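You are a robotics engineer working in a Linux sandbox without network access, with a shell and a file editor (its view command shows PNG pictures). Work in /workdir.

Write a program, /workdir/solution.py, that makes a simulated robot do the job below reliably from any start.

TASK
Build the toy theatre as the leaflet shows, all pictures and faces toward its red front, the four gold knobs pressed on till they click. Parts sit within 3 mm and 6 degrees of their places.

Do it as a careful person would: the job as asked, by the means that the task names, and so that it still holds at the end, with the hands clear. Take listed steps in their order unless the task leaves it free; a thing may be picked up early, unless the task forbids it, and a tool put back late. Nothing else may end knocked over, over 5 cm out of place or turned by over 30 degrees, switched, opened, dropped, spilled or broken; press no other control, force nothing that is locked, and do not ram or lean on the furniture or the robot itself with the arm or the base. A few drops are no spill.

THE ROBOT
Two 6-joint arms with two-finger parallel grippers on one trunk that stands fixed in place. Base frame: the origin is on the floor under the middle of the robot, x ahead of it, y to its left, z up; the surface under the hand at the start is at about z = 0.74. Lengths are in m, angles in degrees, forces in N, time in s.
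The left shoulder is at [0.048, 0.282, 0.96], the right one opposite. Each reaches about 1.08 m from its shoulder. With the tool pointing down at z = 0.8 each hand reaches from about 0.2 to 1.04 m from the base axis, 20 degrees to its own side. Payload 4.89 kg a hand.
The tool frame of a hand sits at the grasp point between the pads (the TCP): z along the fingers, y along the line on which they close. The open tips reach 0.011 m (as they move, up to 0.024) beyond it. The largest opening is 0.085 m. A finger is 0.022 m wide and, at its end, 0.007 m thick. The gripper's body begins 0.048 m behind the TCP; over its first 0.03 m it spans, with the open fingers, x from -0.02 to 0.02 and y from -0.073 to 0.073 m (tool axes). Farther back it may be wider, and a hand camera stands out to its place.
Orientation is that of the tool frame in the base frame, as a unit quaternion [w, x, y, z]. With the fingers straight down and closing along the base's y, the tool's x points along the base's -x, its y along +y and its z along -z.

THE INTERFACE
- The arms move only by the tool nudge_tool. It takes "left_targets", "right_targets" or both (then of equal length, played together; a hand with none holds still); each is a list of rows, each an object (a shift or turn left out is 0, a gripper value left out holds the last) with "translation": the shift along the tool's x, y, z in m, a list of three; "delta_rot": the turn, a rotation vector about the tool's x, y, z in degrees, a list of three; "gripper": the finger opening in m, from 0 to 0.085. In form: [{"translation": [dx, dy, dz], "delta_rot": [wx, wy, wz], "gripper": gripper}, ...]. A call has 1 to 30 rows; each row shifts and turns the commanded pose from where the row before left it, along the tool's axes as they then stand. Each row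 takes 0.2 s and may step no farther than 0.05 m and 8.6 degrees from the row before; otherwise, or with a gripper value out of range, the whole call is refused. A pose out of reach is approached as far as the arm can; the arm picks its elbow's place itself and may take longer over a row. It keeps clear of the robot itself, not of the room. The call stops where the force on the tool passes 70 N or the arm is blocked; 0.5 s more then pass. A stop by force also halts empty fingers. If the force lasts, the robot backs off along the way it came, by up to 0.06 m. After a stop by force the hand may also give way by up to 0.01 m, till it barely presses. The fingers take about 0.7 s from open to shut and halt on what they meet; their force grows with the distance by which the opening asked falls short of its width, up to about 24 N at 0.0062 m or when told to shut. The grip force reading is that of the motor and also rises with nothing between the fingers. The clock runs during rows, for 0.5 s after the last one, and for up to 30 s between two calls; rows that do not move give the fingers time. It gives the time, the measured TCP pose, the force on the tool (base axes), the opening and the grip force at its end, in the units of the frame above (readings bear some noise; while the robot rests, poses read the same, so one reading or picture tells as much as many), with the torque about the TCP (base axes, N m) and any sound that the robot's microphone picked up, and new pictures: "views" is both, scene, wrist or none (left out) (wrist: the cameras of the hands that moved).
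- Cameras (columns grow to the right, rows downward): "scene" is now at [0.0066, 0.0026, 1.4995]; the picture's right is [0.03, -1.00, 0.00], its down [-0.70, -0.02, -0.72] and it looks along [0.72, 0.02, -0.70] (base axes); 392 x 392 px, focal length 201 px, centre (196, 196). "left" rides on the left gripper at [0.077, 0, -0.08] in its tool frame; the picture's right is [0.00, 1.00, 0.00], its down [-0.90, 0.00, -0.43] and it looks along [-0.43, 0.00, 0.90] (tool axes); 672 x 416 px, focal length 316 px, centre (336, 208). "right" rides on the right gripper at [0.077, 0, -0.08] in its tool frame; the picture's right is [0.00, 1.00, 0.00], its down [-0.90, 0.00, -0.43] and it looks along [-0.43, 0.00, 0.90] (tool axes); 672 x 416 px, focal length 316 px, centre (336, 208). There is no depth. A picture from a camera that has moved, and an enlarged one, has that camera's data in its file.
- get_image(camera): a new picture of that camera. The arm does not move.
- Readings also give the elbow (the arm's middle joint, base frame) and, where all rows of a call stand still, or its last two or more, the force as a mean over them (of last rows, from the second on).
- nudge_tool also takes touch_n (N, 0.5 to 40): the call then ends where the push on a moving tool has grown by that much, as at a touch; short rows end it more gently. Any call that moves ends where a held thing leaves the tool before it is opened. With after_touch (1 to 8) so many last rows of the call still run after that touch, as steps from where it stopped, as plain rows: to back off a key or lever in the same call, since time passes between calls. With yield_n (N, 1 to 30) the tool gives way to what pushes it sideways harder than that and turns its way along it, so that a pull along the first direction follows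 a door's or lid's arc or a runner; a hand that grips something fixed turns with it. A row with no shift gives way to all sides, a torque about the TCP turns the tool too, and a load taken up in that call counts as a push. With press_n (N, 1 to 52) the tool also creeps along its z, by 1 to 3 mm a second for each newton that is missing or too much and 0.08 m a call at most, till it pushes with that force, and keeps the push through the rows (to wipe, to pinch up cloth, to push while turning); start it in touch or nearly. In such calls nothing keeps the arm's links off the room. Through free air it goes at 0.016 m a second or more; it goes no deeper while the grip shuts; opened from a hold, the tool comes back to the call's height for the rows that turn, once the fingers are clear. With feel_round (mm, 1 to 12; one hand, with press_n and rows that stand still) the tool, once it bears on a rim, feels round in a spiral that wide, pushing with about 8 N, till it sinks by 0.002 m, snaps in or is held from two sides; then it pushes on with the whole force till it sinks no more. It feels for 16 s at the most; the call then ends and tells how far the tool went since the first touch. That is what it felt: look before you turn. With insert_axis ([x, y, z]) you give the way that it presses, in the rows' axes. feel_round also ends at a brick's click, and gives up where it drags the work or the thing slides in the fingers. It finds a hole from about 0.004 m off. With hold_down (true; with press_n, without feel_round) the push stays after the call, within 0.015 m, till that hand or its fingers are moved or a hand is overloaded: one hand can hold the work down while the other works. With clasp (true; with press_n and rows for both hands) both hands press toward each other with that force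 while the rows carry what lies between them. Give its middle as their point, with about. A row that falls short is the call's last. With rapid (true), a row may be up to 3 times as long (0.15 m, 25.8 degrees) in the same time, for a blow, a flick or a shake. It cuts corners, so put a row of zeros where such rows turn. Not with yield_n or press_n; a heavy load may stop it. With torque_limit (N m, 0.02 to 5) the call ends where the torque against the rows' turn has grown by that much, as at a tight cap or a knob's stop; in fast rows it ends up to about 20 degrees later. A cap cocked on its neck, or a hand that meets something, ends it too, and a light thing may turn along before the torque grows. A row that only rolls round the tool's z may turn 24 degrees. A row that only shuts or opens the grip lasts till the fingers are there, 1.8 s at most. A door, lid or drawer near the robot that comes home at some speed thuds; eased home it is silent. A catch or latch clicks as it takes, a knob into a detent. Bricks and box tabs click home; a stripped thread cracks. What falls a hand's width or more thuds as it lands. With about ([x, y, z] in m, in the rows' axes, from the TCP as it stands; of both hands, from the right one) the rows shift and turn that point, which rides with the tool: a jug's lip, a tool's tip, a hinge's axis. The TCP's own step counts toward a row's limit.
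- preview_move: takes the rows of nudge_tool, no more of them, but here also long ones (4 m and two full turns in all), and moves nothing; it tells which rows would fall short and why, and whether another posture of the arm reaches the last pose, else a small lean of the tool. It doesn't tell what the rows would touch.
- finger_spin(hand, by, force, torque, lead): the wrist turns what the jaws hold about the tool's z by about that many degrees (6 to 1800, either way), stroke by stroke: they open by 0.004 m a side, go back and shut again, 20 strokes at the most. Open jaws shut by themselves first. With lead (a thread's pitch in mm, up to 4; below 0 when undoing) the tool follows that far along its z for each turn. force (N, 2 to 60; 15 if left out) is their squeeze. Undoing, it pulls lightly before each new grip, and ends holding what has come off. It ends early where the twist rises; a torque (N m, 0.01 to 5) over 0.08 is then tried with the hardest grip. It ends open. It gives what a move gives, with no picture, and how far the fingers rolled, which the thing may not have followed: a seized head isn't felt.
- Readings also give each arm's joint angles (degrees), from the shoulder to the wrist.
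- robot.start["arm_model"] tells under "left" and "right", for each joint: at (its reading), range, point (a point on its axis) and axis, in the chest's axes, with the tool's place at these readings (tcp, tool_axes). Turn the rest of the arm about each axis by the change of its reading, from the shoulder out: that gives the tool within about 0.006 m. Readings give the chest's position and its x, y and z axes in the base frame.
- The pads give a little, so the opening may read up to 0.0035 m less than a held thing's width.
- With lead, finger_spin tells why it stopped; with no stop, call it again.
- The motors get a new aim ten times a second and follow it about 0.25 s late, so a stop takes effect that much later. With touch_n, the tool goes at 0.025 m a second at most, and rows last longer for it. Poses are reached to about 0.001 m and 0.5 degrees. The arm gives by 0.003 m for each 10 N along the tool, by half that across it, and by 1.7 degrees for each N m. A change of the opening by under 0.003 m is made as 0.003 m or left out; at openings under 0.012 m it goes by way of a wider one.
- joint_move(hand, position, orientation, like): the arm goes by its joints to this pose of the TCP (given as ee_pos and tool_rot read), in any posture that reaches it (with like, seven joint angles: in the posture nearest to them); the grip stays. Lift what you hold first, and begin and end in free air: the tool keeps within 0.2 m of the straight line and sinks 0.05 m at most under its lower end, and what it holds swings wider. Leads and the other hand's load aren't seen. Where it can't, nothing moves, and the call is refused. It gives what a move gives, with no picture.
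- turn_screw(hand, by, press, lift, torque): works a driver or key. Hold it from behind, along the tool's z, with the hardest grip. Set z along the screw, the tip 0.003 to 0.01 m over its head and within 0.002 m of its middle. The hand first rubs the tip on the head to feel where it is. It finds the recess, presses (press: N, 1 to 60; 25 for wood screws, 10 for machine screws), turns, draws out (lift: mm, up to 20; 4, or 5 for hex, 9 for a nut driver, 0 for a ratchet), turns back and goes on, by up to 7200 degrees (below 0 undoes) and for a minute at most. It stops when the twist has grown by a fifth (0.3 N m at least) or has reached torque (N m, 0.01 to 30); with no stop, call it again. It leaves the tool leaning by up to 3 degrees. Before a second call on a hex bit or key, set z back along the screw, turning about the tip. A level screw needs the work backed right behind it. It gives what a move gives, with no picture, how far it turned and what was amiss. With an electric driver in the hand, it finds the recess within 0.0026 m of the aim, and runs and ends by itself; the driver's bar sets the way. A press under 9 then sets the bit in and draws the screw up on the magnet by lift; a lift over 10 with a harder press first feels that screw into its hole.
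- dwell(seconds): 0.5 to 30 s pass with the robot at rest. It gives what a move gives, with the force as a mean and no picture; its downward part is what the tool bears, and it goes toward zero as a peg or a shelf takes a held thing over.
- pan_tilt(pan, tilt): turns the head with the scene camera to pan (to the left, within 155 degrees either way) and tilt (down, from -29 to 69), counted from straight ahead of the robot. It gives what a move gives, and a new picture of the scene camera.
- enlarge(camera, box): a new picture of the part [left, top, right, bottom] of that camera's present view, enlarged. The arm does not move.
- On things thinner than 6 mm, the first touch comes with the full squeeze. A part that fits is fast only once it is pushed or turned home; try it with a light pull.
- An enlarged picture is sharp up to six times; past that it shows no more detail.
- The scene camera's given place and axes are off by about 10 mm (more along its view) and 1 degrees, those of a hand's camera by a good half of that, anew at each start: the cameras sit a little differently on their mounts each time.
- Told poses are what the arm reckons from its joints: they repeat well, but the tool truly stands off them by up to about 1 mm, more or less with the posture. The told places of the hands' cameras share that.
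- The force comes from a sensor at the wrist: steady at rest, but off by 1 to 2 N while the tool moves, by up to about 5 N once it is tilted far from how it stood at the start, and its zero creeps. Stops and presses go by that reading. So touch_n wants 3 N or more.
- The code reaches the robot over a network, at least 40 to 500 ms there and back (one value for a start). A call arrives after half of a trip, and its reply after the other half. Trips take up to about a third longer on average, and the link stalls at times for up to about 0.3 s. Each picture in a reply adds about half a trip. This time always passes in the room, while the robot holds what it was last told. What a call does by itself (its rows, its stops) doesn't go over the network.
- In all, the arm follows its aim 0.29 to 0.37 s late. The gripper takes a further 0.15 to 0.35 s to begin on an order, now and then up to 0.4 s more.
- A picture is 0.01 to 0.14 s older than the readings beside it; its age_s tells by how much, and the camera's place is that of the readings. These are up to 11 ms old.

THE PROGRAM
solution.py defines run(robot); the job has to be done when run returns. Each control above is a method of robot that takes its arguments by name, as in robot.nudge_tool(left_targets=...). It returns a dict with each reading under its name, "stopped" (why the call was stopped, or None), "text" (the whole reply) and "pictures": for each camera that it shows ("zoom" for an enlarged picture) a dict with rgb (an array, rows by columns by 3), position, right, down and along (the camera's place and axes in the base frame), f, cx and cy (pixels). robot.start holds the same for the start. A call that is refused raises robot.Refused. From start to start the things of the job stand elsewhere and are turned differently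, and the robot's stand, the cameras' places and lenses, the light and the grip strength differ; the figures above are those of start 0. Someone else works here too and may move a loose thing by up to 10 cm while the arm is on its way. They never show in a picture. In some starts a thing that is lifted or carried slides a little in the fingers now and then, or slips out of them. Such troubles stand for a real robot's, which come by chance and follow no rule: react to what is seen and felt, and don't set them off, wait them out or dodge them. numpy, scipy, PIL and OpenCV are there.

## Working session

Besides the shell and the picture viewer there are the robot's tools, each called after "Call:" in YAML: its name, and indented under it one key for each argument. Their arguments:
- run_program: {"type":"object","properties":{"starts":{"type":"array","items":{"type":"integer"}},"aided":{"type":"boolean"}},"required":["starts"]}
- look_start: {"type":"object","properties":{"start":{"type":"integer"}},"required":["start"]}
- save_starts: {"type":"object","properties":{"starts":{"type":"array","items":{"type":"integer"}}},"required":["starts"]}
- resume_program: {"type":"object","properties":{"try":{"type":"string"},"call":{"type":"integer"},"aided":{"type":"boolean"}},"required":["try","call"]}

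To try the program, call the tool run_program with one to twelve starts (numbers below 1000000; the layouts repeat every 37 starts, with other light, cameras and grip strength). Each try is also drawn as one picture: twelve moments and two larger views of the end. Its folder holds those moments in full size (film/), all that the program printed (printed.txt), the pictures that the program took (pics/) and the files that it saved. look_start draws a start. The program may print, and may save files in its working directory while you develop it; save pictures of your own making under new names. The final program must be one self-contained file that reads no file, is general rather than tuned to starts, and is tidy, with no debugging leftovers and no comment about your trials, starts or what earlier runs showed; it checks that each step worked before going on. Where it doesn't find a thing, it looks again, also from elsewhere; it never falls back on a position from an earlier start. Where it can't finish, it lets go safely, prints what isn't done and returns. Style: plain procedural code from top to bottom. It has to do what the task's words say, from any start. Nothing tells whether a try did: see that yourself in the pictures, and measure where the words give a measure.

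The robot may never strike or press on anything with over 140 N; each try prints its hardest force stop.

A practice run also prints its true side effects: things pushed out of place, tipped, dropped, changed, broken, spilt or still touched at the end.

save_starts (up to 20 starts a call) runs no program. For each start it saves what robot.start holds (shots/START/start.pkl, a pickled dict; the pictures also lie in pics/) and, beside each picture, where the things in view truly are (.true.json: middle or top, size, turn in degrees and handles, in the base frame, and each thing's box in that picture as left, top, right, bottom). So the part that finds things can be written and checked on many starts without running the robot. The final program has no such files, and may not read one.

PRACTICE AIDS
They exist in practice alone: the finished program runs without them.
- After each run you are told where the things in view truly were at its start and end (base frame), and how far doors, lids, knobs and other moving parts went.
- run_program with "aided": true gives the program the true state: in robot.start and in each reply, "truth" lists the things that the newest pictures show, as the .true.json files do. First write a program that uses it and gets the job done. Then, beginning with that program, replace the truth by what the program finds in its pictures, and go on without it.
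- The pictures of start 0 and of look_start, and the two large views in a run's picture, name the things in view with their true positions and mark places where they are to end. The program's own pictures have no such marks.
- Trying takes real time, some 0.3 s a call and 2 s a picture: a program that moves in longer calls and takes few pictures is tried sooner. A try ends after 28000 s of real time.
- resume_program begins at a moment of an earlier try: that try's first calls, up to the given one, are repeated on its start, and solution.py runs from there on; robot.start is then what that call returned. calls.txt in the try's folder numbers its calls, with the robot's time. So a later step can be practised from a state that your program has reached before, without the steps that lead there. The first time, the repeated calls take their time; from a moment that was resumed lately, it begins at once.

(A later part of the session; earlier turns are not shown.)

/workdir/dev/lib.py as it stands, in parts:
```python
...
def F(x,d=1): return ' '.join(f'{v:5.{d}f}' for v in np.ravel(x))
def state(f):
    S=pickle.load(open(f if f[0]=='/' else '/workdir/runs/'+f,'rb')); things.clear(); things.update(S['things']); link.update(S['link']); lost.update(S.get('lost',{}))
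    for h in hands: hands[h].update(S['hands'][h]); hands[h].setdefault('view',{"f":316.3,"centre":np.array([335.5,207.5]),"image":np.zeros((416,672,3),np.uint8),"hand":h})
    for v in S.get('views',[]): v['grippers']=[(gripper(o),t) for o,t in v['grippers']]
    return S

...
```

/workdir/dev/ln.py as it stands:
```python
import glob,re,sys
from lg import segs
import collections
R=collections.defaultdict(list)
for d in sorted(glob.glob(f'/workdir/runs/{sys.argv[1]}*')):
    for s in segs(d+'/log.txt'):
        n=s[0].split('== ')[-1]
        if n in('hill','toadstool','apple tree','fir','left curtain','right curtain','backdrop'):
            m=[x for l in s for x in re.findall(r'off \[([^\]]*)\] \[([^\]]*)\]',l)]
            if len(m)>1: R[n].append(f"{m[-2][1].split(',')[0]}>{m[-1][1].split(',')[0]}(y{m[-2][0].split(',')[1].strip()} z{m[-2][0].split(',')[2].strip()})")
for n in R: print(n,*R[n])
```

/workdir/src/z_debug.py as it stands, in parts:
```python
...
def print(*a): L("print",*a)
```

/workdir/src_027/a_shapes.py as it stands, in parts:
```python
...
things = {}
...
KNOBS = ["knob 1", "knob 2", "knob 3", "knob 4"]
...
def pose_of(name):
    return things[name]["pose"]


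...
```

Call:
run_program:
  starts: [55,75,77,78,79,80,81,82]

```text
start 55: the program ran to its end; ended at 1743 s after 972 calls; force stops 0; side effects: none; picture: runs/027_start55/film.png
truly, at the start (base frame, m): theatre stage middle [0.887, 0.024, 0.758], turned -180.0 degrees; toadstool flat middle [0.775, 0.326, 0.774], turned -87.0 degrees; hill flat middle [0.84, 0.329, 0.773], turned -87.0 degrees; fir tree flat middle [0.906, 0.382, 0.801], turned -87.0 degrees; apple tree flat middle [0.91, 0.282, 0.8], turned -87.0 degrees; castle backdrop middle [0.982, 0.335, 0.808], turned -87.0 degrees; curtain flat middle [0.954, -0.241, 0.812], turned -99.0 degrees; curtain flat middle [0.939, -0.34, 0.812], turned -99.0 degrees; peg doll middle [0.876, -0.43, 0.767], turned -88.0 degrees; peg doll middle [0.74, -0.156, 0.772], turned -85.0 degrees; peg doll middle [0.672, -0.157, 0.766], turned -24.0 degrees; theatre post middle [0.875, -0.204, 0.827], turned -99.0 degrees; theatre post middle [0.867, -0.253, 0.827], turned -99.0 degrees; theatre post middle [0.86, -0.303, 0.827], turned -99.0 degrees; theatre post middle [0.853, -0.352, 0.827], turned -99.0 degrees; star gable middle [0.72, 0.02, 0.766], turned -92.0 degrees
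truly, at the end (base frame, m): theatre stage middle [0.785, -0.06, 0.758], turned 179.0 degrees; toadstool flat middle [0.727, -0.036, 0.78], turned 179.0 degrees; hill flat middle [0.784, -0.094, 0.779], turned 179.0 degrees; fir tree flat middle [0.851, -0.066, 0.807], turned 179.0 degrees; apple tree flat middle [0.719, -0.069, 0.806], turned 179.0 degrees; castle backdrop middle [0.784, -0.124, 0.814], turned 179.0 degrees; curtain flat middle [0.703, -0.001, 0.818], turned 179.0 degrees; curtain flat middle [0.868, 0.004, 0.818], turned 179.0 degrees; peg doll middle [0.825, -0.026, 0.793], turned 179.0 degrees; peg doll middle [0.789, -0.059, 0.798], turned -179.0 degrees; peg doll middle [0.768, -0.008, 0.792], turned 180.0 degrees; theatre post middle [0.67, 0.006, 0.827], turned -121.0 degrees; theatre post middle [0.901, 0.004, 0.828], turned -136.0 degrees; theatre post middle [0.669, -0.124, 0.827], turned -136.0 degrees; star gable middle [0.785, 0.005, 0.917], turned 180.0 degrees; back bar middle [0.785, -0.125, 0.896], turned 179.0 degrees

start 75: the program ran to its end; ended at 1895 s after 935 calls; force stops 0; side effects: none; picture: runs/027_start75/film.png
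truly, at the start (base frame, m): theatre stage middle [0.799, 0.01, 0.758], turned 0.0 degrees; toadstool flat middle [0.7, 0.307, 0.774], turned -96.0 degrees; hill flat middle [0.765, 0.3, 0.773], turned -96.0 degrees; fir tree flat middle [0.837, 0.342, 0.801], turned -96.0 degrees; apple tree flat middle [0.826, 0.243, 0.8], turned -96.0 degrees; castle backdrop middle [0.906, 0.284, 0.808], turned -96.0 degrees; curtain flat middle [0.845, -0.276, 0.812], turned -94.0 degrees; curtain flat middle [0.837, -0.375, 0.812], turned -94.0 degrees; peg doll middle [0.827, -0.15, 0.767], turned -96.0 degrees; peg doll middle [0.679, -0.246, 0.772], turned -67.0 degrees; peg doll middle [0.728, -0.107, 0.766], turned 38.0 degrees; theatre post middle [0.763, -0.245, 0.827], turned -94.0 degrees; theatre post middle [0.76, -0.295, 0.827], turned -94.0 degrees; theatre post middle [0.756, -0.344, 0.827], turned -94.0 degrees; theatre post middle [0.752, -0.394, 0.827], turned -94.0 degrees; star gable middle [0.585, -0.017, 0.766], turned -94.0 degrees
truly, at the end (base frame, m): theatre stage middle [0.8, 0.01, 0.758], turned 0.0 degrees; toadstool flat middle [0.859, -0.014, 0.78], turned 0.0 degrees; hill flat middle [0.8, 0.044, 0.779], turned 0.0 degrees; fir tree flat middle [0.735, 0.017, 0.807], turned 1.0 degrees; apple tree flat middle [0.866, 0.015, 0.806], turned 0.0 degrees; castle backdrop middle [0.801, 0.076, 0.814], turned 0.0 degrees; curtain flat middle [0.718, -0.052, 0.818], turned 0.0 degrees; curtain flat middle [0.884, -0.05, 0.818], turned 0.0 degrees; peg doll middle [0.761, -0.025, 0.793], turned 0.0 degrees; peg doll middle [0.819, -0.042, 0.792], turned 0.0 degrees; theatre post middle [0.915, 0.076, 0.827], turned -59.0 degrees; theatre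 post middle [0.685, 0.074, 0.827], turned -149.0 degrees; theatre post middle [0.686, -0.056, 0.827], turned -134.0 degrees; theatre post middle [0.916, -0.055, 0.827], turned -104.0 degrees; star gable middle [0.8, -0.055, 0.917], turned 0.0 degrees; back bar middle [0.8, 0.075, 0.896], turned -180.0 degrees

start 77: the program ran to its end; ended at 1646 s after 920 calls; force stops 0; side effects: none; picture: runs/027_start77/film.png
truly, at the start (base frame, m): theatre stage middle [0.835, -0.005, 0.758], turned 177.0 degrees; hill flat middle [0.808, 0.336, 0.773], turned -87.0 degrees; fir tree flat middle [0.873, 0.389, 0.801], turned -87.0 degrees; apple tree flat middle [0.878, 0.289, 0.8], turned -87.0 degrees; castle backdrop middle [0.95, 0.343, 0.808], turned -87.0 degrees; curtain flat middle [0.92, -0.207, 0.812], turned -85.0 degrees; curtain flat middle [0.929, -0.306, 0.812], turned -85.0 degrees; peg doll middle [0.722, -0.454, 0.767], turned -111.0 degrees; peg doll middle [0.788, -0.414, 0.772], turned 52.0 degrees; peg doll middle [0.884, -0.427, 0.766], turned 63.0 degrees; theatre post middle [0.835, -0.189, 0.827], turned -85.0 degrees; theatre post middle [0.839, -0.239, 0.827], turned -85.0 degrees; theatre post middle [0.844, -0.289, 0.827], turned -85.0 degrees; theatre post middle [0.848, -0.339, 0.827], turned -85.0 degrees; star gable middle [0.653, 0.019, 0.766], turned -99.0 degrees; back bar middle [0.671, -0.272, 0.745], turned -109.0 degrees
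truly, at the end (base frame, m): theatre stage middle [0.76, -0.024, 0.758], turned 178.0 degrees; toadstool flat middle [0.703, 0.002, 0.78], turned 178.0 degrees; hill flat middle [0.758, -0.058, 0.779], turned 178.0 degrees; fir tree flat middle [0.825, -0.031, 0.807], turned 178.0 degrees; apple tree flat middle [0.694, -0.03, 0.806], turned 178.0 degrees; castle backdrop middle [0.757, -0.087, 0.814], turned 178.0 degrees; curtain flat middle [0.679, 0.043, 0.818], turned 178.0 degrees; curtain flat middle [0.845, 0.034, 0.818], turned 178.0 degrees; peg doll middle [0.801, 0.009, 0.793], turned 178.0 degrees; peg doll middle [0.764, -0.022, 0.798], turned 177.0 degrees; peg doll middle [0.744, 0.028, 0.792], turned 179.0 degrees; theatre post middle [0.642, -0.084, 0.827], turned -17.0 degrees; theatre post middle [0.647, 0.045, 0.827], turned -78.0 degrees; theatre post middle [0.877, 0.036, 0.827], turned -137.0 degrees; theatre post middle [0.872, -0.094, 0.827], turned -153.0 degrees; star gable middle [0.762, 0.041, 0.917], turned 178.0 degrees

start 78: the program ran to its end; ended at 1702 s after 909 calls; force stops 0; side effects: none; picture: runs/027_start78/film.png
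truly, at the start (base frame, m): theatre stage middle [0.772, 0.027, 0.758], turned -91.0 degrees; toadstool flat middle [0.646, 0.365, 0.774], turned -96.0 degrees; hill flat middle [0.711, 0.358, 0.773], turned -96.0 degrees; fir tree flat middle [0.783, 0.401, 0.801], turned -96.0 degrees; apple tree flat middle [0.773, 0.302, 0.8], turned -96.0 degrees; castle backdrop middle [0.852, 0.344, 0.808], turned -96.0 degrees; curtain flat middle [0.865, -0.231, 0.812], turned -92.0 degrees; curtain flat middle [0.861, -0.33, 0.812], turned -92.0 degrees; peg doll middle [0.613, -0.05, 0.767], turned -79.0 degrees; peg doll middle [0.529, -0.277, 0.772], turned 120.0 degrees; peg doll middle [0.727, -0.443, 0.766], turned 11.0 degrees; theatre post middle [0.783, -0.203, 0.827], turned -92.0 degrees; theatre post middle [0.781, -0.253, 0.827], turned -92.0 degrees; theatre post middle [0.779, -0.303, 0.827], turned -92.0 degrees; theatre post middle [0.777, -0.352, 0.827], turned -92.0 degrees; star gable middle [0.541, 0.016, 0.766], turned 81.0 degrees
truly, at the end (base frame, m): theatre stage middle [0.772, 0.027, 0.758], turned -91.0 degrees; toadstool flat middle [0.747, -0.03, 0.78], turned -91.0 degrees; hill flat middle [0.807, 0.027, 0.779], turned -91.0 degrees; fir tree flat middle [0.781, 0.093, 0.807], turned -91.0 degrees; apple tree flat middle [0.779, -0.038, 0.806], turned -91.0 degrees; castle backdrop middle [0.836, 0.027, 0.814], turned -91.0 degrees; curtain flat middle [0.71, -0.055, 0.818], turned -91.0 degrees; curtain flat middle [0.712, 0.111, 0.818], turned -91.0 degrees; peg doll middle [0.738, 0.068, 0.793], turned -92.0 degrees; peg doll middle [0.77, 0.032, 0.798], turned -91.0 degrees; peg doll middle [0.72, 0.011, 0.792], turned -90.0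 degrees; theatre post middle [0.839, 0.141, 0.827], turned 29.0 degrees; theatre post middle [0.709, 0.144, 0.827], turned -1.0 degrees; theatre post middle [0.836, -0.089, 0.827], turned 135.0 degrees; theatre post middle [0.705, -0.086, 0.827], turned -16.0 degrees; star gable middle [0.707, 0.029, 0.917], turned -91.0 degrees

start 79: the program ran to its end; ended at 1426 s after 819 calls; force stops 0; side effects: none; picture: runs/027_start79/film.png
truly, at the start (base frame, m): theatre stage middle [0.698, 0.046, 0.758], turned -91.0 degrees; toadstool flat middle [0.615, 0.305, 0.774], turned -90.0 degrees; hill flat middle [0.68, 0.305, 0.773], turned -90.0 degrees; fir tree flat middle [0.748, 0.355, 0.801], turned -90.0 degrees; apple tree flat middle [0.747, 0.255, 0.8], turned -90.0 degrees; castle backdrop middle [0.822, 0.305, 0.808], turned -90.0 degrees; curtain flat middle [0.799, -0.218, 0.812], turned -116.0 degrees; curtain flat middle [0.756, -0.308, 0.812], turned -116.0 degrees; peg doll middle [0.831, -0.043, 0.767], turned -177.0 degrees; peg doll middle [0.901, -0.308, 0.772], turned 113.0 degrees; peg doll middle [0.914, -0.404, 0.766], turned 146.0 degrees; theatre post middle [0.735, -0.159, 0.827], turned -116.0 degrees; theatre post middle [0.714, -0.204, 0.827], turned -116.0 degrees; theatre post middle [0.692, -0.249, 0.827], turned -116.0 degrees; theatre post middle [0.67, -0.294, 0.827], turned -116.0 degrees; star gable middle [0.549, 0.041, 0.766], turned -90.0 degrees
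truly, at the end (base frame, m): theatre stage middle [0.699, 0.048, 0.758], turned -91.0 degrees; toadstool flat middle [0.674, -0.009, 0.78], turned -91.0 degrees; hill flat middle [0.733, 0.047, 0.779], turned -91.0 degrees; fir tree flat middle [0.707, 0.114, 0.807], turned -91.0 degrees; apple tree flat middle [0.704, -0.017, 0.806], turned -91.0 degrees; castle backdrop middle [0.766, 0.047, 0.814], turned -91.0 degrees; curtain flat middle [0.635, -0.034, 0.818], turned -91.0 degrees; curtain flat middle [0.638, 0.132, 0.818], turned -91.0 degrees; peg doll middle [0.665, 0.089, 0.793], turned -91.0 degrees; peg doll middle [0.696, 0.053, 0.798], turned -91.0 degrees; peg doll middle [0.646, 0.032, 0.792], turned -92.0 degrees; theatre post middle [0.766, 0.162, 0.827], turned 29.0 degrees; theatre post middle [0.761, -0.068, 0.827], turned 134.0 degrees; theatre post middle [0.636, 0.165, 0.827], turned -61.0 degrees; theatre post middle [0.631, -0.065, 0.827], turned -32.0 degrees; star gable middle [0.634, 0.05, 0.917], turned -91.0 degrees

start 80: the program ran to its end; ended at 1783 s after 980 calls; force stops 0; side effects: none; picture: runs/027_start80/film.png
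truly, at the start (base frame, m): theatre stage middle [0.552, 0.009, 0.758], turned -83.0 degrees; hill flat middle [0.496, 0.335, 0.773], turned -97.0 degrees; fir tree flat middle [0.569, 0.376, 0.801], turned -97.0 degrees; apple tree flat middle [0.556, 0.277, 0.8], turned -97.0 degrees; castle backdrop middle [0.637, 0.317, 0.808], turned -97.0 degrees; curtain flat middle [0.558, -0.232, 0.812], turned -90.0 degrees; curtain flat middle [0.559, -0.332, 0.812], turned -90.0 degrees; peg doll middle [0.765, -0.346, 0.767], turned -17.0 degrees; peg doll middle [0.351, -0.437, 0.772], turned -32.0 degrees; peg doll middle [0.373, -0.29, 0.766], turned -48.0 degrees; theatre post middle [0.475, -0.208, 0.827], turned -90.0 degrees; theatre post middle [0.475, -0.258, 0.827], turned -90.0 degrees; theatre post middle [0.475, -0.308, 0.827], turned -90.0 degrees; theatre post middle [0.476, -0.358, 0.827], turned -90.0 degrees; star gable middle [0.386, 0.032, 0.766], turned -91.0 degrees; back bar middle [0.327, -0.197, 0.745], turned 90.0 degrees
truly, at the end (base frame, m): theatre stage middle [0.552, 0.009, 0.758], turned -83.0 degrees; toadstool flat middle [0.536, -0.052, 0.78], turned -83.0 degrees; hill flat middle [0.586, 0.014, 0.779], turned -83.0 degrees; apple tree flat middle [0.57, -0.054, 0.806], turned -83.0 degrees; castle backdrop middle [0.617, 0.018, 0.814], turned -83.0 degrees; curtain flat middle [0.48, 0.083, 0.818], turned -83.0 degrees; curtain flat middle [0.504, -0.081, 0.818], turned -83.0 degrees; peg doll middle [0.512, 0.045, 0.793], turned -83.0 degrees; peg doll middle [0.55, 0.013, 0.798], turned -82.0 degrees; peg doll middle [0.503, -0.015, 0.792], turned -82.0 degrees; theatre post middle [0.602, 0.132, 0.827], turned -114.0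 degrees; theatre post middle [0.631, -0.096, 0.827], turned -116.0 degrees; theatre post middle [0.502, -0.113, 0.827], turned -8.0 degrees; theatre post middle [0.473, 0.115, 0.827], turned -113.0 degrees; star gable middle [0.488, 0.001, 0.917], turned -82.0 degrees; back bar middle [0.617, 0.017, 0.896], turned 97.0 degrees

start 81: the program ran to its end; ended at 1949 s after 1163 calls; force stops 0; side effects: none; picture: runs/027_start81/film.png
truly, at the start (base frame, m): theatre stage middle [0.894, 0.034, 0.758], turned 102.0 degrees; toadstool flat middle [0.788, 0.31, 0.774], turned -93.0 degrees; hill flat middle [0.853, 0.307, 0.773], turned -93.0 degrees; fir tree flat middle [0.923, 0.354, 0.801], turned -93.0 degrees; apple tree flat middle [0.918, 0.254, 0.8], turned -93.0 degrees; castle backdrop middle [0.995, 0.301, 0.808], turned -93.0 degrees; curtain flat middle [0.962, -0.252, 0.812], turned -110.0 degrees; curtain flat middle [0.927, -0.346, 0.812], turned -110.0 degrees; peg doll middle [0.715, -0.244, 0.767], turned -161.0 degrees; peg doll middle [1.075, -0.244, 0.772], turned -135.0 degrees; peg doll middle [0.857, -0.433, 0.766], turned 94.0 degrees; theatre post middle [0.893, -0.2, 0.827], turned -110.0 degrees; theatre post middle [0.875, -0.247, 0.827], turned -110.0 degrees; theatre post middle [0.858, -0.294, 0.827], turned -110.0 degrees; theatre post middle [0.84, -0.34, 0.827], turned -110.0 degrees; star gable middle [0.707, 0.042, 0.766], turned -103.0 degrees
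truly, at the end (base frame, m): theatre stage middle [0.761, -0.006, 0.758], turned 100.0 degrees; hill flat middle [0.728, -0.012, 0.779], turned 100.0 degrees; fir tree flat middle [0.765, -0.072, 0.807], turned 100.0 degrees; apple tree flat middle [0.743, 0.057, 0.806], turned 99.0 degrees; castle backdrop middle [0.697, -0.016, 0.814], turned 100.0 degrees; curtain flat middle [0.836, -0.077, 0.818], turned 100.0 degrees; curtain flat middle [0.805, 0.085, 0.818], turned 100.0 degrees; peg doll middle [0.764, -0.01, 0.798], turned 99.0 degrees; peg doll middle [0.809, 0.02, 0.792], turned 99.0 degrees; theatre post middle [0.844, -0.109, 0.827], turned 130.0 degrees; theatre post middle [0.806, 0.118, 0.827], turned -118.0 degrees; theatre post middle [0.716, -0.13, 0.827], turned 131.0 degrees; theatre post middle [0.678, 0.096, 0.827], turned 174.0 degrees; star gable middle [0.825, 0.005, 0.917], turned 99.0 degrees; back bar middle [0.697, -0.017, 0.896], turned -80.0 degrees; post knob middle [0.678, 0.096, 0.911], turned -136.0 degrees

start 82: the program ran to its end; ended at 1894 s after 862 calls; force stops 0; side effects: none; picture: runs/027_start82/film.png
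truly, at the start (base frame, m): theatre stage middle [0.802, 0.018, 0.758], turned -81.0 degrees; hill flat middle [0.79, 0.311, 0.773], turned -96.0 degrees; fir tree flat middle [0.863, 0.353, 0.801], turned -96.0 degrees; apple tree flat middle [0.852, 0.254, 0.8], turned -96.0 degrees; castle backdrop middle [0.932, 0.296, 0.808], turned -96.0 degrees; curtain flat middle [0.967, -0.217, 0.812], turned -88.0 degrees; curtain flat middle [0.97, -0.317, 0.812], turned -88.0 degrees; peg doll middle [0.781, -0.167, 0.767], turned 36.0 degrees; peg doll middle [0.65, -0.195, 0.772], turned 146.0 degrees; peg doll middle [0.954, -0.081, 0.766], turned 86.0 degrees; theatre post middle [0.883, -0.194, 0.827], turned -88.0 degrees; theatre post middle [0.885, -0.244, 0.827], turned -88.0 degrees; theatre post middle [0.886, -0.294, 0.827], turned -88.0 degrees; theatre post middle [0.888, -0.344, 0.827], turned -88.0 degrees; star gable middle [0.67, 0.02, 0.766], turned -92.0 degrees; back bar middle [0.778, -0.33, 0.745], turned -96.0 degrees
truly, at the end (base frame, m): theatre stage middle [0.801, 0.016, 0.758], turned -81.0 degrees; toadstool flat middle [0.787, -0.045, 0.78], turned -81.0 degrees; hill flat middle [0.835, 0.021, 0.779], turned -81.0 degrees; fir tree flat middle [0.798, 0.082, 0.807], turned -81.0 degrees; apple tree flat middle [0.821, -0.048, 0.806], turned -81.0 degrees; castle backdrop middle [0.865, 0.026, 0.814], turned -81.0 degrees; curtain flat middle [0.753, -0.075, 0.818], turned -81.0 degrees; curtain flat middle [0.727, 0.088, 0.818], turned -81.0 degrees; peg doll middle [0.761, 0.05, 0.793], turned -80.0 degrees; peg doll middle [0.798, 0.02, 0.798], turned -81.0 degrees; peg doll middle [0.753, -0.01, 0.792], turned -82.0 degrees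; theatre post middle [0.848, 0.14, 0.827], turned 38.0 degrees; theatre post middle [0.883, -0.087, 0.827], turned 98.0 degrees; theatre post middle [0.755, -0.107, 0.827], turned -162.0 degrees; theatre post middle [0.719, 0.12, 0.827], turned 130.0 degrees; star gable middle [0.737, 0.007, 0.917], turned -81.0 degrees
```

```bash
cd /workdir/dev; python3 lg.py 027 | cut -c1-200 | head -70; python3 ln.py 027 | cut -c1-200 | head -30; tail -qn1 ../runs/027_start*/printed.txt; grep -h print ../runs/027_start*/log.txt | cut -c1-140
```

```text
# 027_start55 [972 1743 248] end
  56 room: 0 meas, 6 stops drag relay
  314 hill: 4 meas, 1 stops
  510 backdrop: 4 meas, 1 stops
  869 front right knob: 0 meas, 0 stops !!875 the knob 4 is not where it was
# 027_start75 [935 1894 231] end
  318 fir: 4 meas, 1 stops
  623 gable: 0 meas, 1 stops !!641 the right hand lost what it held
  694 gable: 6 meas, 1 stops
# 027_start77 [920 1646 256] end
  56 room: 0 meas, 2 stops drag relay
  385 left curtain: 0 meas, 1 stops !!396 the right hand lost what it held
  479 right curtain: 4 meas, 1 stops
# 027_start78 [909 1702 228] end
  348 left curtain: 4 meas, 1 stops
  675 back left knob: 0 meas, 0 stops !!684 the fingers missed the knob 1
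# 027_start79 [819 1426 231] end
  220 hill: 4 meas, 1 stops
  249 toadstool: 4 meas, 1 stops
  381 right curtain: 4 meas, 1 stops
# 027_start80 [980 1783 330] end
  470 back right post: 8 meas, 1 stops
  618 gable: 0 meas, 1 stops !!633 the left hand lost what it held
  722 back left knob: 0 meas, 1 stops THUD !!738 the right hand lost what it held
# 027_start81 [1163 1949 296] end
  56 room: 0 meas, 2 stops drag relay
  165 wizard: 4 meas, 2 stops relay
  286 hill: 4 meas, 1 stops
  505 backdrop: 5 meas, 1 stops
  692 back bar: 4 meas, 2 stops relay
  744 gable: 22 meas, 10 stops !!859 the gable did not go in
  879 gable: 9 meas, 2 stops
  1062 front right knob: 0 meas, 0 stops !!1068 the knob 4 is not where it was
# 027_start82 [862 1894 204] end
  56 room: 0 meas, 0 stops drag
  474 back left post: 6 meas, 1 stops
hill -0.3>-0.1(y-0.1 z1.4) 0.1>0.1(y-0.0 z0.7) -0.8>-0.1(y-0.5 z1.4) 0.1>-0.4(y-0.1 z1.0) 0.3>-0.4(y-0.5 z1.2) 0.2>-0.5(y-0.0 z1.0) 0.0>0.3(y-0.1 z0.9) 0.0>-0.4(y-0.0 z0.8)
toadstool 0.4>0.8(y0.2 z-0.1) -0.0>-0.2(y0.1 z-0.0) 0.2>0.4(y0.0 z0.1) -0.1>-0.3(y-0.2 z-0.3) 0.1>-0.9(y-0.1 z-0.2) -0.5>-0.7(y-0.5 z0.1) 0.0>0.3(y0.4 z0.0) 0.2>-0.8(y0.2 z0.3)
apple tree -0.3>-0.4(y-1.0 z1.6) 0.0>-0.1(y0.1 z1.2) 3.0>-1.4(y-0.2 z1.6) -0.1>-0.6(y-0.2 z0.9) 0.2>0.2(y0.5 z1.7) 0.1>-2.6(y0.2 z2.4) 0.1>-0.8(y0.0 z2.4) 0.1>-2.7(y-0.0 z0.9)
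fir 0.0>0.2(y0.3 z0.9) 1.1>-0.5(y-0.1 z0.9) -0.2>2.0(y-0.3 z0.8) -0.3>-1.5(y0.0 z0.8) -0.5>-1.2(y-0.1 z0.8) 0.1>0.2(y-0.0 z0.5) -0.1>-0.1(y-0.3 z0.8) -0.1>-0.1(y-0.2 z0.9)
left curtain 0.2>1.7(y0.1 z0.6) -0.2>-0.6(y0.1 z0.8) -0.3>-0.0(y-0.1 z0.5) 0.3>-0.0(y0.1 z0.6) -0.0>0.1(y0.0 z0.7) 0.2>0.7(y-0.5 z0.5) -2.6>1.1(y-0.2 z0.4) -3.3>0.9(y-0.5 z0.5)
right curtain 0.2>-2.1(y-0.2 z0.6) 0.0>-1.2(y-0.0 z0.7) -0.7>1.7(y-0.6 z1.3) 2.3>-1.2(y0.1 z0.6) 0.7>0.0(y-0.1 z1.3) 0.2>-2.2(y0.2 z0.5) 0.0>0.5(y-0.7 z-0.2) -0.1>-0.1(y-0.3 z0.9)
backdrop -0.7>0.4(y0.3 z0.5) -0.2>-1.3(y0.2 z0.9) -0.5>0.5(y-1.4 z1.2) 0.0>-0.2(y-0.4 z0.9) -0.2>-0.2(y-0.4 z1.1) 0.1>-1.0(y-0.2 z1.6) 2.6>-0.0(y0.2 z-0.4) -0.1>-0.0(y-0.2 z0.7)
[875 1579 220] print Mishap: the knob 4 is not where it was
[972 1743 248] print The theatre is built.
[641 1268 118] print Mishap: the right hand lost what it held
[935 1894 231] print The theatre is built.
[396 705 95] print Mishap: the right hand lost what it held
[920 1646 256] print The theatre is built.
[684 1266 158] print Mishap: the fingers missed the knob 1
[909 1702 228] print The theatre is built.
[819 1426 231] print The theatre is built.
[633 1119 183] print Mishap: the left hand lost what it held
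[738 1328 237] print Mishap: the right hand lost what it held
[980 1783 330] print The theatre is built.
[859 1456 202] print Mishap: the gable did not go in
[1068 1795 272] print Mishap: the knob 4 is not where it was
[1163 1949 296] print The theatre is built.
[862 1894 204] print The theatre is built.
```

```bash
cd /workdir/dev; cat lg.py lr.py; ls ../runs/027_start55 | grep -v -E "pkl|jpg"; ls ../runs/027_start55/film; head -c 1500 ../runs/027_start55/printed.txt
```

```text
"""lg.py RUN [label-regex | -s] : segments with trouble (or a one-line summary per seat with -s)"""
import sys,glob,re
def segs(f):
    out=[]
    for l in open(f).read().splitlines():
        if '] == ' in l or not out: out.append([])
        out[-1].append(l)
    return out
def short(l):
    l=re.sub(r'^\[(\d+) \d+ \d+\] +',r'\1 ',l); l=re.sub(r'-?0\.0\b','0',l); l=l.replace(', ',' ').replace(': the force on the tool','F').replace(': the force on the too','F').replace('[] ','')
    return re.sub(r'\[([^\]]*)\]',r'\1|',l)
if __name__=='__main__':
  for d in sorted(glob.glob(f'/workdir/runs/{sys.argv[1]}*')):
    S=segs(d+'/log.txt'); print('#',d.split('/')[-1],S[-1][-1][:60])
    if len(sys.argv)<3 or sys.argv[2]=='-s':
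        row=[]
        for s in S:
            t='\n'.join(s); n=s[0].split('== ')[-1]; stops=len(re.findall('stop: row',t)); bad=re.findall(r'\[(\d+) [^\n]*!! \S+ ([^\n]*)',t)
            ms=re.findall(r'meas (\S+)',t); thud='thud' in t
            if bad or thud or stops>('knob' in n) or len(ms)>6 or 'Traceback' in t or 'drag' in t or 'put down' in t:
                row.append(f"  {s[0].split()[0][1:]} {n}: {len(ms)} meas, {stops} stops"+(' THUD' if thud else '')+(' drag' if ' drag' in t else '')+(' relay' if 'put down' in t else '')+''.join(f' !!{c} {b[:50]}' for c,b in bad)+(' TRACEBACK' if 'Traceback' in t else ''))
        print('\n'.join(row))
    else:
        for s in S:
            if re.search(sys.argv[2],s[0]): print('\n'.join(map(short,s)))
"""lr.py RUN [from to]: only the lines that matter for recovery"""
import sys,glob,re
from lg import short
lo,hi=(int(sys.argv[2]),int(sys.argv[3])) if len(sys.argv)>3 else (0,1e9)
for d in sorted(glob.glob(f'/workdir/runs/{sys.argv[1]}*')):
    print('#',d.split('/')[-1]); told={}
    for l in open(d+'/log.txt').read().splitlines():
        m=re.match(r'\[(\d+) ',l)
        if m and not lo<=int(m[1])<=hi or 'print' in l or 'practice' in l: continue
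        if re.search(r'!!|DROPPED|enter|not found|hand over|put back|put down|GAVE|loose|shallow|rror',l) or (len(sys.argv)>3 and re.search('==|search|plan|grip|stop|look |short|in hand|meas',l)):
            t=short(l).replace("{'fallen': True}",'fallen').replace("{'fallen': False}",'standing').replace("'","")
            t=re.sub(r'\([a-z ]+ ([-\d. ]+)\|\)',lambda m:'' if max(abs(float(x)) for x in m[1].split())>25 or max(abs(float(x)) for x in m[1].split())<1.6 else 'err '+m[1],t)
            k=t.split(' ',1)[-1]; told[k]=told.get(k,0)+1
            if told[k]<3 or len(sys.argv)>3: print(t[:150])
calls.txt
film
film.png
log.txt
pics
printed.txt
solution.py
00_0s.png
01_41s.png
02_117s.png
03_175s.png
04_256s.png
05_402s.png
06_556s.png
07_867s.png
08_1034s.png
09_1214s.png
10_1504s.png
11_1743s.png
```

```bash
cd /workdir/dev; python3 lg.py 027_start81 "gable" | cut -c1-150 | head -75; for s in 55:869:905 78:675:715 81:1062:1100; do IFS=: read a b c <<<$s; python3 lr.py 027_start$a $b $c | head -14; done
cat > ends.py <<'E'
import sys,glob,cv2,numpy as np
ims=[]
for d in sorted(glob.glob(f'/workdir/runs/{sys.argv[1]}*')):
    if len(sys.argv)>2 and d.split('start')[-1] not in sys.argv[2:]: continue
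    im=cv2.imread(d+'/film.png'); print(d,im.shape); ims.append(im)
E
python3 ends.py 027 55
```

```text
# 027_start81 [1163 1949 296] end
744 == gable
747 plan gable left lean 12 worth 0.94 w 4
753 look 0.96 1.0 -0.1 0| 0 0 0|
757 grip 4.0 1.4 -0.3 1.0|
761 carry low point (90 46 46) (87 20 46) (87 20 209) (82 0 209)|
768 meas 0.93 off 1.0 2.8 42.9| 0.4 0.6 -0.4| chg 0.4 0.4 -3.9| 0.5 0.5 -0.2| stage 0 -0.9 0|
773 meas 0.91 off 0 -0.1 20.3| -0.2 -0.3 0| chg 0.1 0.2 -0.4| 0.4 -0.1 -0.1| stage -0.3 0.4 0.1|
775 stop: row 19 (left)F changed 0.8241 0.0064 0.946| 0.4 -0.2 -0.1|
777 meas 0.91 off 5.0 -0.7 8.6| -0.3 -3.5 0.3| chg 4.9 0.1 0.1| 0.4 -3.6 -0.1| stage 0 0.1 0.1|
782 meas 0.84 off 1.1 1.2 22.0| 0.3 0 -0.4| chg 0.2 0.1 0.5| 0.3 0 0| stage 0.2 -0.4 -0.1|
785 meas 0.91 off -1.5 -0.1 20.8| -0.1 0.2 0| chg -0.8 0.2 0.4| 0.4 0.2 -0.1| stage 0.2 0.5 0.1|
788 stop: row 8 (left)F changed  0.8248 0.0053 0.9552| 0.7 -0.7 0.1|
790 meas 0.87 off 0.4 -0.3 18.1| -0.1 0.3 0| chg -0.7 0.2 0.4| 0.4 0.1 -0.1| stage -0.4 0.1 0|
795 meas 0.89 off 1.3 0.2 20.8| -0.1 0.1 0.1| chg -0.4 0.1 0.3| 0.4 0.2 0| stage 0.1 -0.1 0|
796 stop: row 8 (left)F changed  0.8241 0.0063 0.9553| 0.3 0.4 1.3|
798 meas 0.88 off 2.0 0 18.0| -0.1 0.3 0.1| chg -0.2 0.1 0.2| 0.4 0.2 0| stage -0.2 0.1 0.1|
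803 meas 0.88 off -1.0 0.9 20.8| -0.1 0.1 0| chg -0.6 0.1 0.3| 0.4 0.2 -0.1| stage 0.1 -0.2 -0.1|
806 stop: row 8 (left)F changed  0.8254 0.0029 0.9553| 0.5 0.2 0.3|
808 meas 0.88 off -1.3 -0.9 18.0| 0 0.3 0| chg -0.3 0.1 0.2| 0.5 0.1 0| stage 0 0.1 0|
813 meas 0.87 off 0.8 2.0 20.4| -0.1 0.1 0.1| chg 0 0.1 0.1| 0.4 0.1 0| stage 0 0 0|
816 stop: row 9 (left)F changed  0.8237 0.0041 0.9552| 1.0 -0.5 1.1|
818 meas 0.87 off 0.2 1.1 18.1| -0.1 0.2 0| chg -0.1 0.1 0.4| 0.4 0.1 0| stage 0.2 -0.3 0|
822 meas 0.87 off 0 -1.2 20.7| -0.1 0.1 0.1| chg 0.1 0.1 0.4| 0.4 0.1 0| stage -0.1 0.2 0|
823 stop: row 9 (left)F changed  0.826 0.0044 0.9553| -0.7 -0.7 0.3|
825 meas 0.88 off 0.2 -1.3 18.0| -0.1 0.2 0| chg 0.2 0 0.2| 0.4 0.1 0| stage 0.1 -0.1 0|
829 meas 0.89 off 1.3 0.5 20.5| -0.2 0.1 0.1| chg -0.8 0.1 0.2| 0.3 0.2 0| stage -0.2 0.1 -0.1|
831 stop: row 8 (left)F changed  0.823 0.0068 0.9552| 0.2 -0.3 1.5|
833 meas 0.86 off 2.9 1.0 18.0| -0.1 0.2 0| chg -0.2 0.1 0.3| 0.4 0 0| stage 0.1 0.2 0.1|
837 meas 0.89 off -2.7 -0.7 21.6| -0.1 0.1 0| chg -0.7 0.2 0.6| 0.4 0.2 0| stage 0.3 -0.6 0|
839 stop: row 9 (left)F changed  0.8261 0.0034 0.9553| 0.1 -0.6 1.4|
841 meas 0.89 off -1.1 -1.2 18.0| -0.1 0.3 0| chg -0.2 0.1 0.3| 0.4 0.1 0| stage -0.2 0.4 0|
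846 meas 0.86 off -1.2 1.9 20.7| -0.1 0.1 0.1| chg -0.4 0.2 0.2| 0.4 0.1 -0.1| stage -0.1 0 -0.1|
847 stop: row 8 (left)F changed  0.823 0.0028 0.9554| -0.5 0.2 1.8|
849 meas 0.89 off -1.1 1.9 18.1| -0.1 0.3 0| chg -0.4 0.1 0.3| 0.4 0.1 0| stage 0 0 0|
853 meas 0.88 off -0.3 -1.7 20.8| 0 0.3 -0.2| chg -1.2 0.3 0.2| 0.5 0.3 -0.1| stage 0.5 0 0|
856 stop: row 17 (left)F changed 0.8269 0.0077 0.9469| 0.6 -0.5 1.6|
858 meas 0.91 off -0.1 -3.0 9.5| -0.1 4.3 0| chg -4.9 0.1 0.1| 0.5 3.4 0| stage -0.7 0.2 -0.1|
859 !! insert the gable did not go in
859 print Mishap: the gable did not go in
862 -- look again
864 carry low point (80 56 207) (80 56 288)|
879 missing |
879 == gable
881 carry low point (80 55 183) (82 0 208)|
888 meas 0.92 off -1.3 -2.5 39.3| 0 0.7 0| chg -0.8 0.1 -6.6| 0.5 0.6 -0.2| stage -0.4 1.0 0|
896 meas 0.91 off 0.2 1.2 22.2| -0.1 0.1 0.1| chg 0.4 0.2 1.0| 0.4 -0.2 -0.1| stage 0 0.1 0.1|
899 stop: row 8 (left)F changed  0.826 0.0052 0.9617| 0 -0.2 0.7|
901 meas 0.92 off -1.7 -1.4 18.2| 0 0.2 -0.2| chg -0.1 0.2 0.7| 0.5 -0.1 -0.1| stage 0.2 0.5 0.1|
905 meas 0.91 off -0.4 0.4 21.0| 0 0.1 -0.2| chg -0.1 0.2 0.8| 0.5 -0.1 -0.1| stage 0.1 -0.3 0|
906 stop: row 17 (left)F changed 0.8232 0.0069 0.9529| 0.6 -0.6 1.9|
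908 meas 0.92 off 0.8 0.5 9.6| -0.1 -3.9 -0.3| chg 1.8 0.2 0.9| 0.4 -3.5 -0.2| stage 0.2 0.7 0.2|
912 meas 0.91 off 3.8 0.3 21.4| 0 -0.2 0| chg 0 0.1 0.2| 0.4 0 0| stage -1.2 -0.1 -0.2|
918 meas 0.91 off 0.7 -0.1 21.0| 0 0 -0.1| chg 0.3 0.2 0.5| 0.3 0 -0.1| stage 0.9 -0.3 -0.1|
922 meas 0.91 off 1.5 -0.9 0.3| 0 0.2 -0.3| chg 0.2 0.2 0.3| 0.5 -0.1 -0.1| stage -0.1 0.3 0.2|
922 let go
927 meas 0.93 off 1.9 -0.1 0.7| 0.5 0.2 0.1| chg 0 0.2 0.7| 0.5 0.2 -0.1| stage 0.1 -0.3 -0.2|
# 027_start55
869 == front right knob
869 plan knob 4 left lean 0 worth 0.75 w 18
875 !! look_at the knob 4 is not where it was
879 -- look again
905 search knob 4 6v 0.91 0.675 0.413 0.75| up -0.04 0.05 1.0|
# 027_start78
675 meas 0.93 off 0.1 -0.7 0.3| 0.2 0.1 0.2| chg 0.6 0.6 0.3| 0.2 0.1 -0.1| stage 0.4 0.1 0|
675 == back left knob
675 plan knob 1 left lean 0 worth 0.73 w 18
679 look 1.00 -0.1 -0.7 0| 0 0 0|
684 !! take_hold the fingers missed the knob 1
688 -- look again
714 search knob 1 6v 1.05 0.524 0.229 0.749| up -0.9 0.18 0.4|
# 027_start81
1062 == front right knob
1062 plan knob 4 left lean 0 worth 0.36 w 18
1068 !! look_at the knob 4 is not where it was
1072 -- look again
1098 search knob 4 6v 1.21 0.683 0.206 0.748| up -0.04 0.01 -1.0|
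/workdir/runs/027_start55 (1000, 1280, 3)
```

View /workdir/runs/027_start81/film.png

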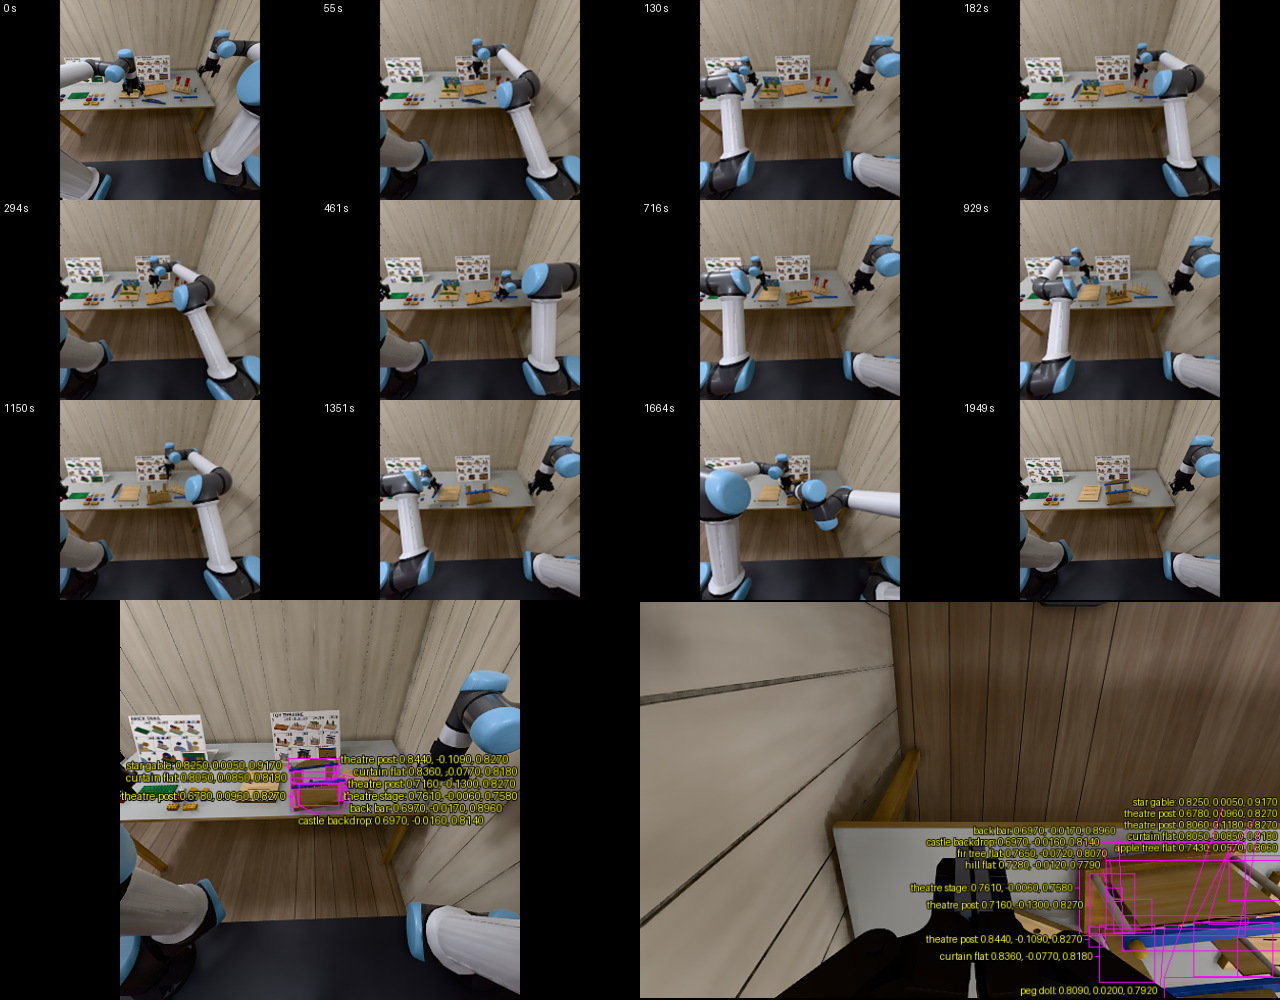

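```bash
cd /workdir/dev; cat > k1.py <<'E'
exec(open('/workdir/dev/lib.py').read())
for run,c,name in (('027_start55',869,'knob 4'),('027_start78',675,'knob 1'),('027_start81',1062,'knob 4')):
    print(run)
    for f in sorted(glob.glob(f'/workdir/runs/{run}/s0*.pkl')+glob.glob(f'/workdir/runs/{run}/s1*.pkl'))[::1]:
        k=int(f[-8:-4])
        if k in (56,c) or k<60:
            state(f); print('  ',k,[ (n[-1],F(pose_of(n)[:2,3],3)) for n in KNOBS if n in things and not things[n].get('seat')])
    os.system(f"grep -E 'enter|search|not found|put down|thud' /workdir/runs/{run}/log.txt | cut -c1-170 | tail -8; ls /workdir/runs/{run}/o*knob{name[-1]}.jpg | head -8 | xargs -n1 basename | xargs")
E
python3 k1.py
```

```text
[66 111 27]  put down [0.875, 0.485] 0.0 tilt 0.0 lean 0.0
[88 163 34]  put down [0.77, -0.235] 0.0 tilt 0.0 lean 0.0
[109 208 35]  put down [0.845, 0.17] 0.0 tilt 0.0 lean 0.0
[905 1610 227]   search knob 4 6v 0.91 [0.675, 0.413, 0.75] up [-0.04, 0.05, 1.0]
[928 1661 236]   search knob 4 12v 1.65 [0.675, 0.413, 0.751] up [0.09, 0.11, 0.99]
[928 1661 236]   enter knob 4 {'fallen': False} [0.675, 0.413, 0.75] up [0.0, 0.0, 1.0] low 0.0 None
o0928_enterknob4.jpg o0932_lookknob4.jpg o0947_knob4.jpg o0953_knob4.jpg o0956_knob4.jpg o0960_knob4.jpg
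[714 1302 165]   search knob 1 6v 1.05 [0.524, 0.229, 0.749] up [-0.9, 0.18, 0.4]
[737 1355 173]   search knob 1 12v 1.72 [0.524, 0.231, 0.751] up [0.03, -0.01, 1.0]
[737 1355 173]   enter knob 1 {'fallen': False} [0.524, 0.231, 0.75] up [0.0, -0.0, 1.0] low 0.0 None
o0679_lookknob1.jpg o0737_enterknob1.jpg o0869_lookknob1.jpg o0884_knob1.jpg o0888_knob1.jpg o0893_knob1.jpg o0897_knob1.jpg
[65 108 28]  put down [0.905, 0.47] -10.0 tilt 0.0 lean 0.0
[176 326 43]  put down [0.875, -0.415] -60.0 tilt 0.0 lean 30.0
[703 1261 174]  put down [0.845, -0.4] 160.0 tilt 0.0 lean 36.0
[1098 1825 280]   search knob 4 6v 1.21 [0.683, 0.206, 0.748] up [-0.04, 0.01, -1.0]
[1120 1868 288]   search knob 4 12v 1.72 [0.682, 0.206, 0.75] up [0.02, -0.01, 1.0]
[1120 1868 288]   enter knob 4 {'fallen': False} [0.682, 0.206, 0.75] up [-0.0, 0.0, 1.0] low 0.0 None
o1120_enterknob4.jpg o1124_lookknob4.jpg o1139_knob4.jpg o1143_knob4.jpg o1147_knob4.jpg o1151_knob4.jpg
027_start55
   56 [('1', '0.767 0.161'), ('2', '0.726 0.217'), ('3', '0.681 0.203'), ('4', '0.687 0.313')]
   869 [('4', '0.687 0.313')]
027_start78
   56 [('1', '0.516 0.304'), ('2', '0.639 0.209'), ('3', '0.589 0.185'), ('4', '0.589 0.283')]
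   675 [('1', '0.516 0.304'), ('2', '0.639 0.209'), ('3', '0.589 0.185'), ('4', '0.589 0.283')]
027_start81
   56 [('1', '0.664 0.254'), ('2', '0.665 0.372'), ('3', '0.738 0.452'), ('4', '0.709 0.267')]
   1062 [('4', '0.709 0.267')]
```

```bash
cd /workdir/dev; python3 - <<'E'
import cv2,glob,numpy as np
rows=[]
for run in ('027_start55','027_start81','027_start78'):
    F=sorted(glob.glob(f'/workdir/runs/{run}/o*lookknob*.jpg')); print(run,[f.split('/')[-1] for f in F])
    ims=[cv2.resize(cv2.imread(f),(448,277)) for f in F[:4]]
    rows.append(np.hstack(ims))
cv2.imwrite('/workdir/pics/m.png',np.vstack(rows))
E
grep -E "^\[(67[5-9]|68[0-9]) " ../runs/027_start78/log.txt | cut -c1-150; sed -n '676,690p' ../runs/027_start78/calls.txt | cut -c1-200
```

```text
027_start55 ['o0103_lookknob2.jpg', 'o0117_lookknob2.jpg', 'o0755_lookknob3.jpg', 'o0799_lookknob1.jpg', 'o0837_lookknob2.jpg', 'o0932_lookknob4.jpg']
027_start81 ['o0933_lookknob1.jpg', 'o0975_lookknob2.jpg', 'o1019_lookknob3.jpg', 'o1124_lookknob4.jpg']
027_start78 ['o0679_lookknob1.jpg', 'o0741_lookknob2.jpg', 'o0782_lookknob3.jpg', 'o0826_lookknob4.jpg', 'o0869_lookknob1.jpg']
[675 1234 147]   meas 0.93 off [0.1, -0.7, 0.3] [0.2, 0.1, 0.2] chg [0.6, 0.6, 0.3] [0.2, 0.1, -0.1] stage [0.4, 0.1, 0.0]
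[675 1234 147] == back left knob
[675 1234 158]  plan knob 1 left lean 0 worth 0.73 w 18
[679 1253 158]   look 1.00 [-0.1, -0.7, 0.0] [0.0, 0.0, 0.0]
[684 1266 158] !! take_hold the fingers missed the knob 1
[684 1266 158] print Mishap: the fingers missed the knob 1
[688 1274 158] -- look again
676 1247.9 s nudge_tool
677 1248.2 s preview_move
678 1252.6 s nudge_tool
679 1252.8 s get_image
680 1254.0 s nudge_tool
681 1255.0 s nudge_tool
682 1261.9 s nudge_tool
683 1264.5 s nudge_tool
684 1266.5 s nudge_tool
685 1268.0 s nudge_tool
686 1269.4 s nudge_tool
687 1272.2 s nudge_tool
688 1273.7 s nudge_tool
689 1273.9 s preview_move
690 1276.8 s nudge_tool
```

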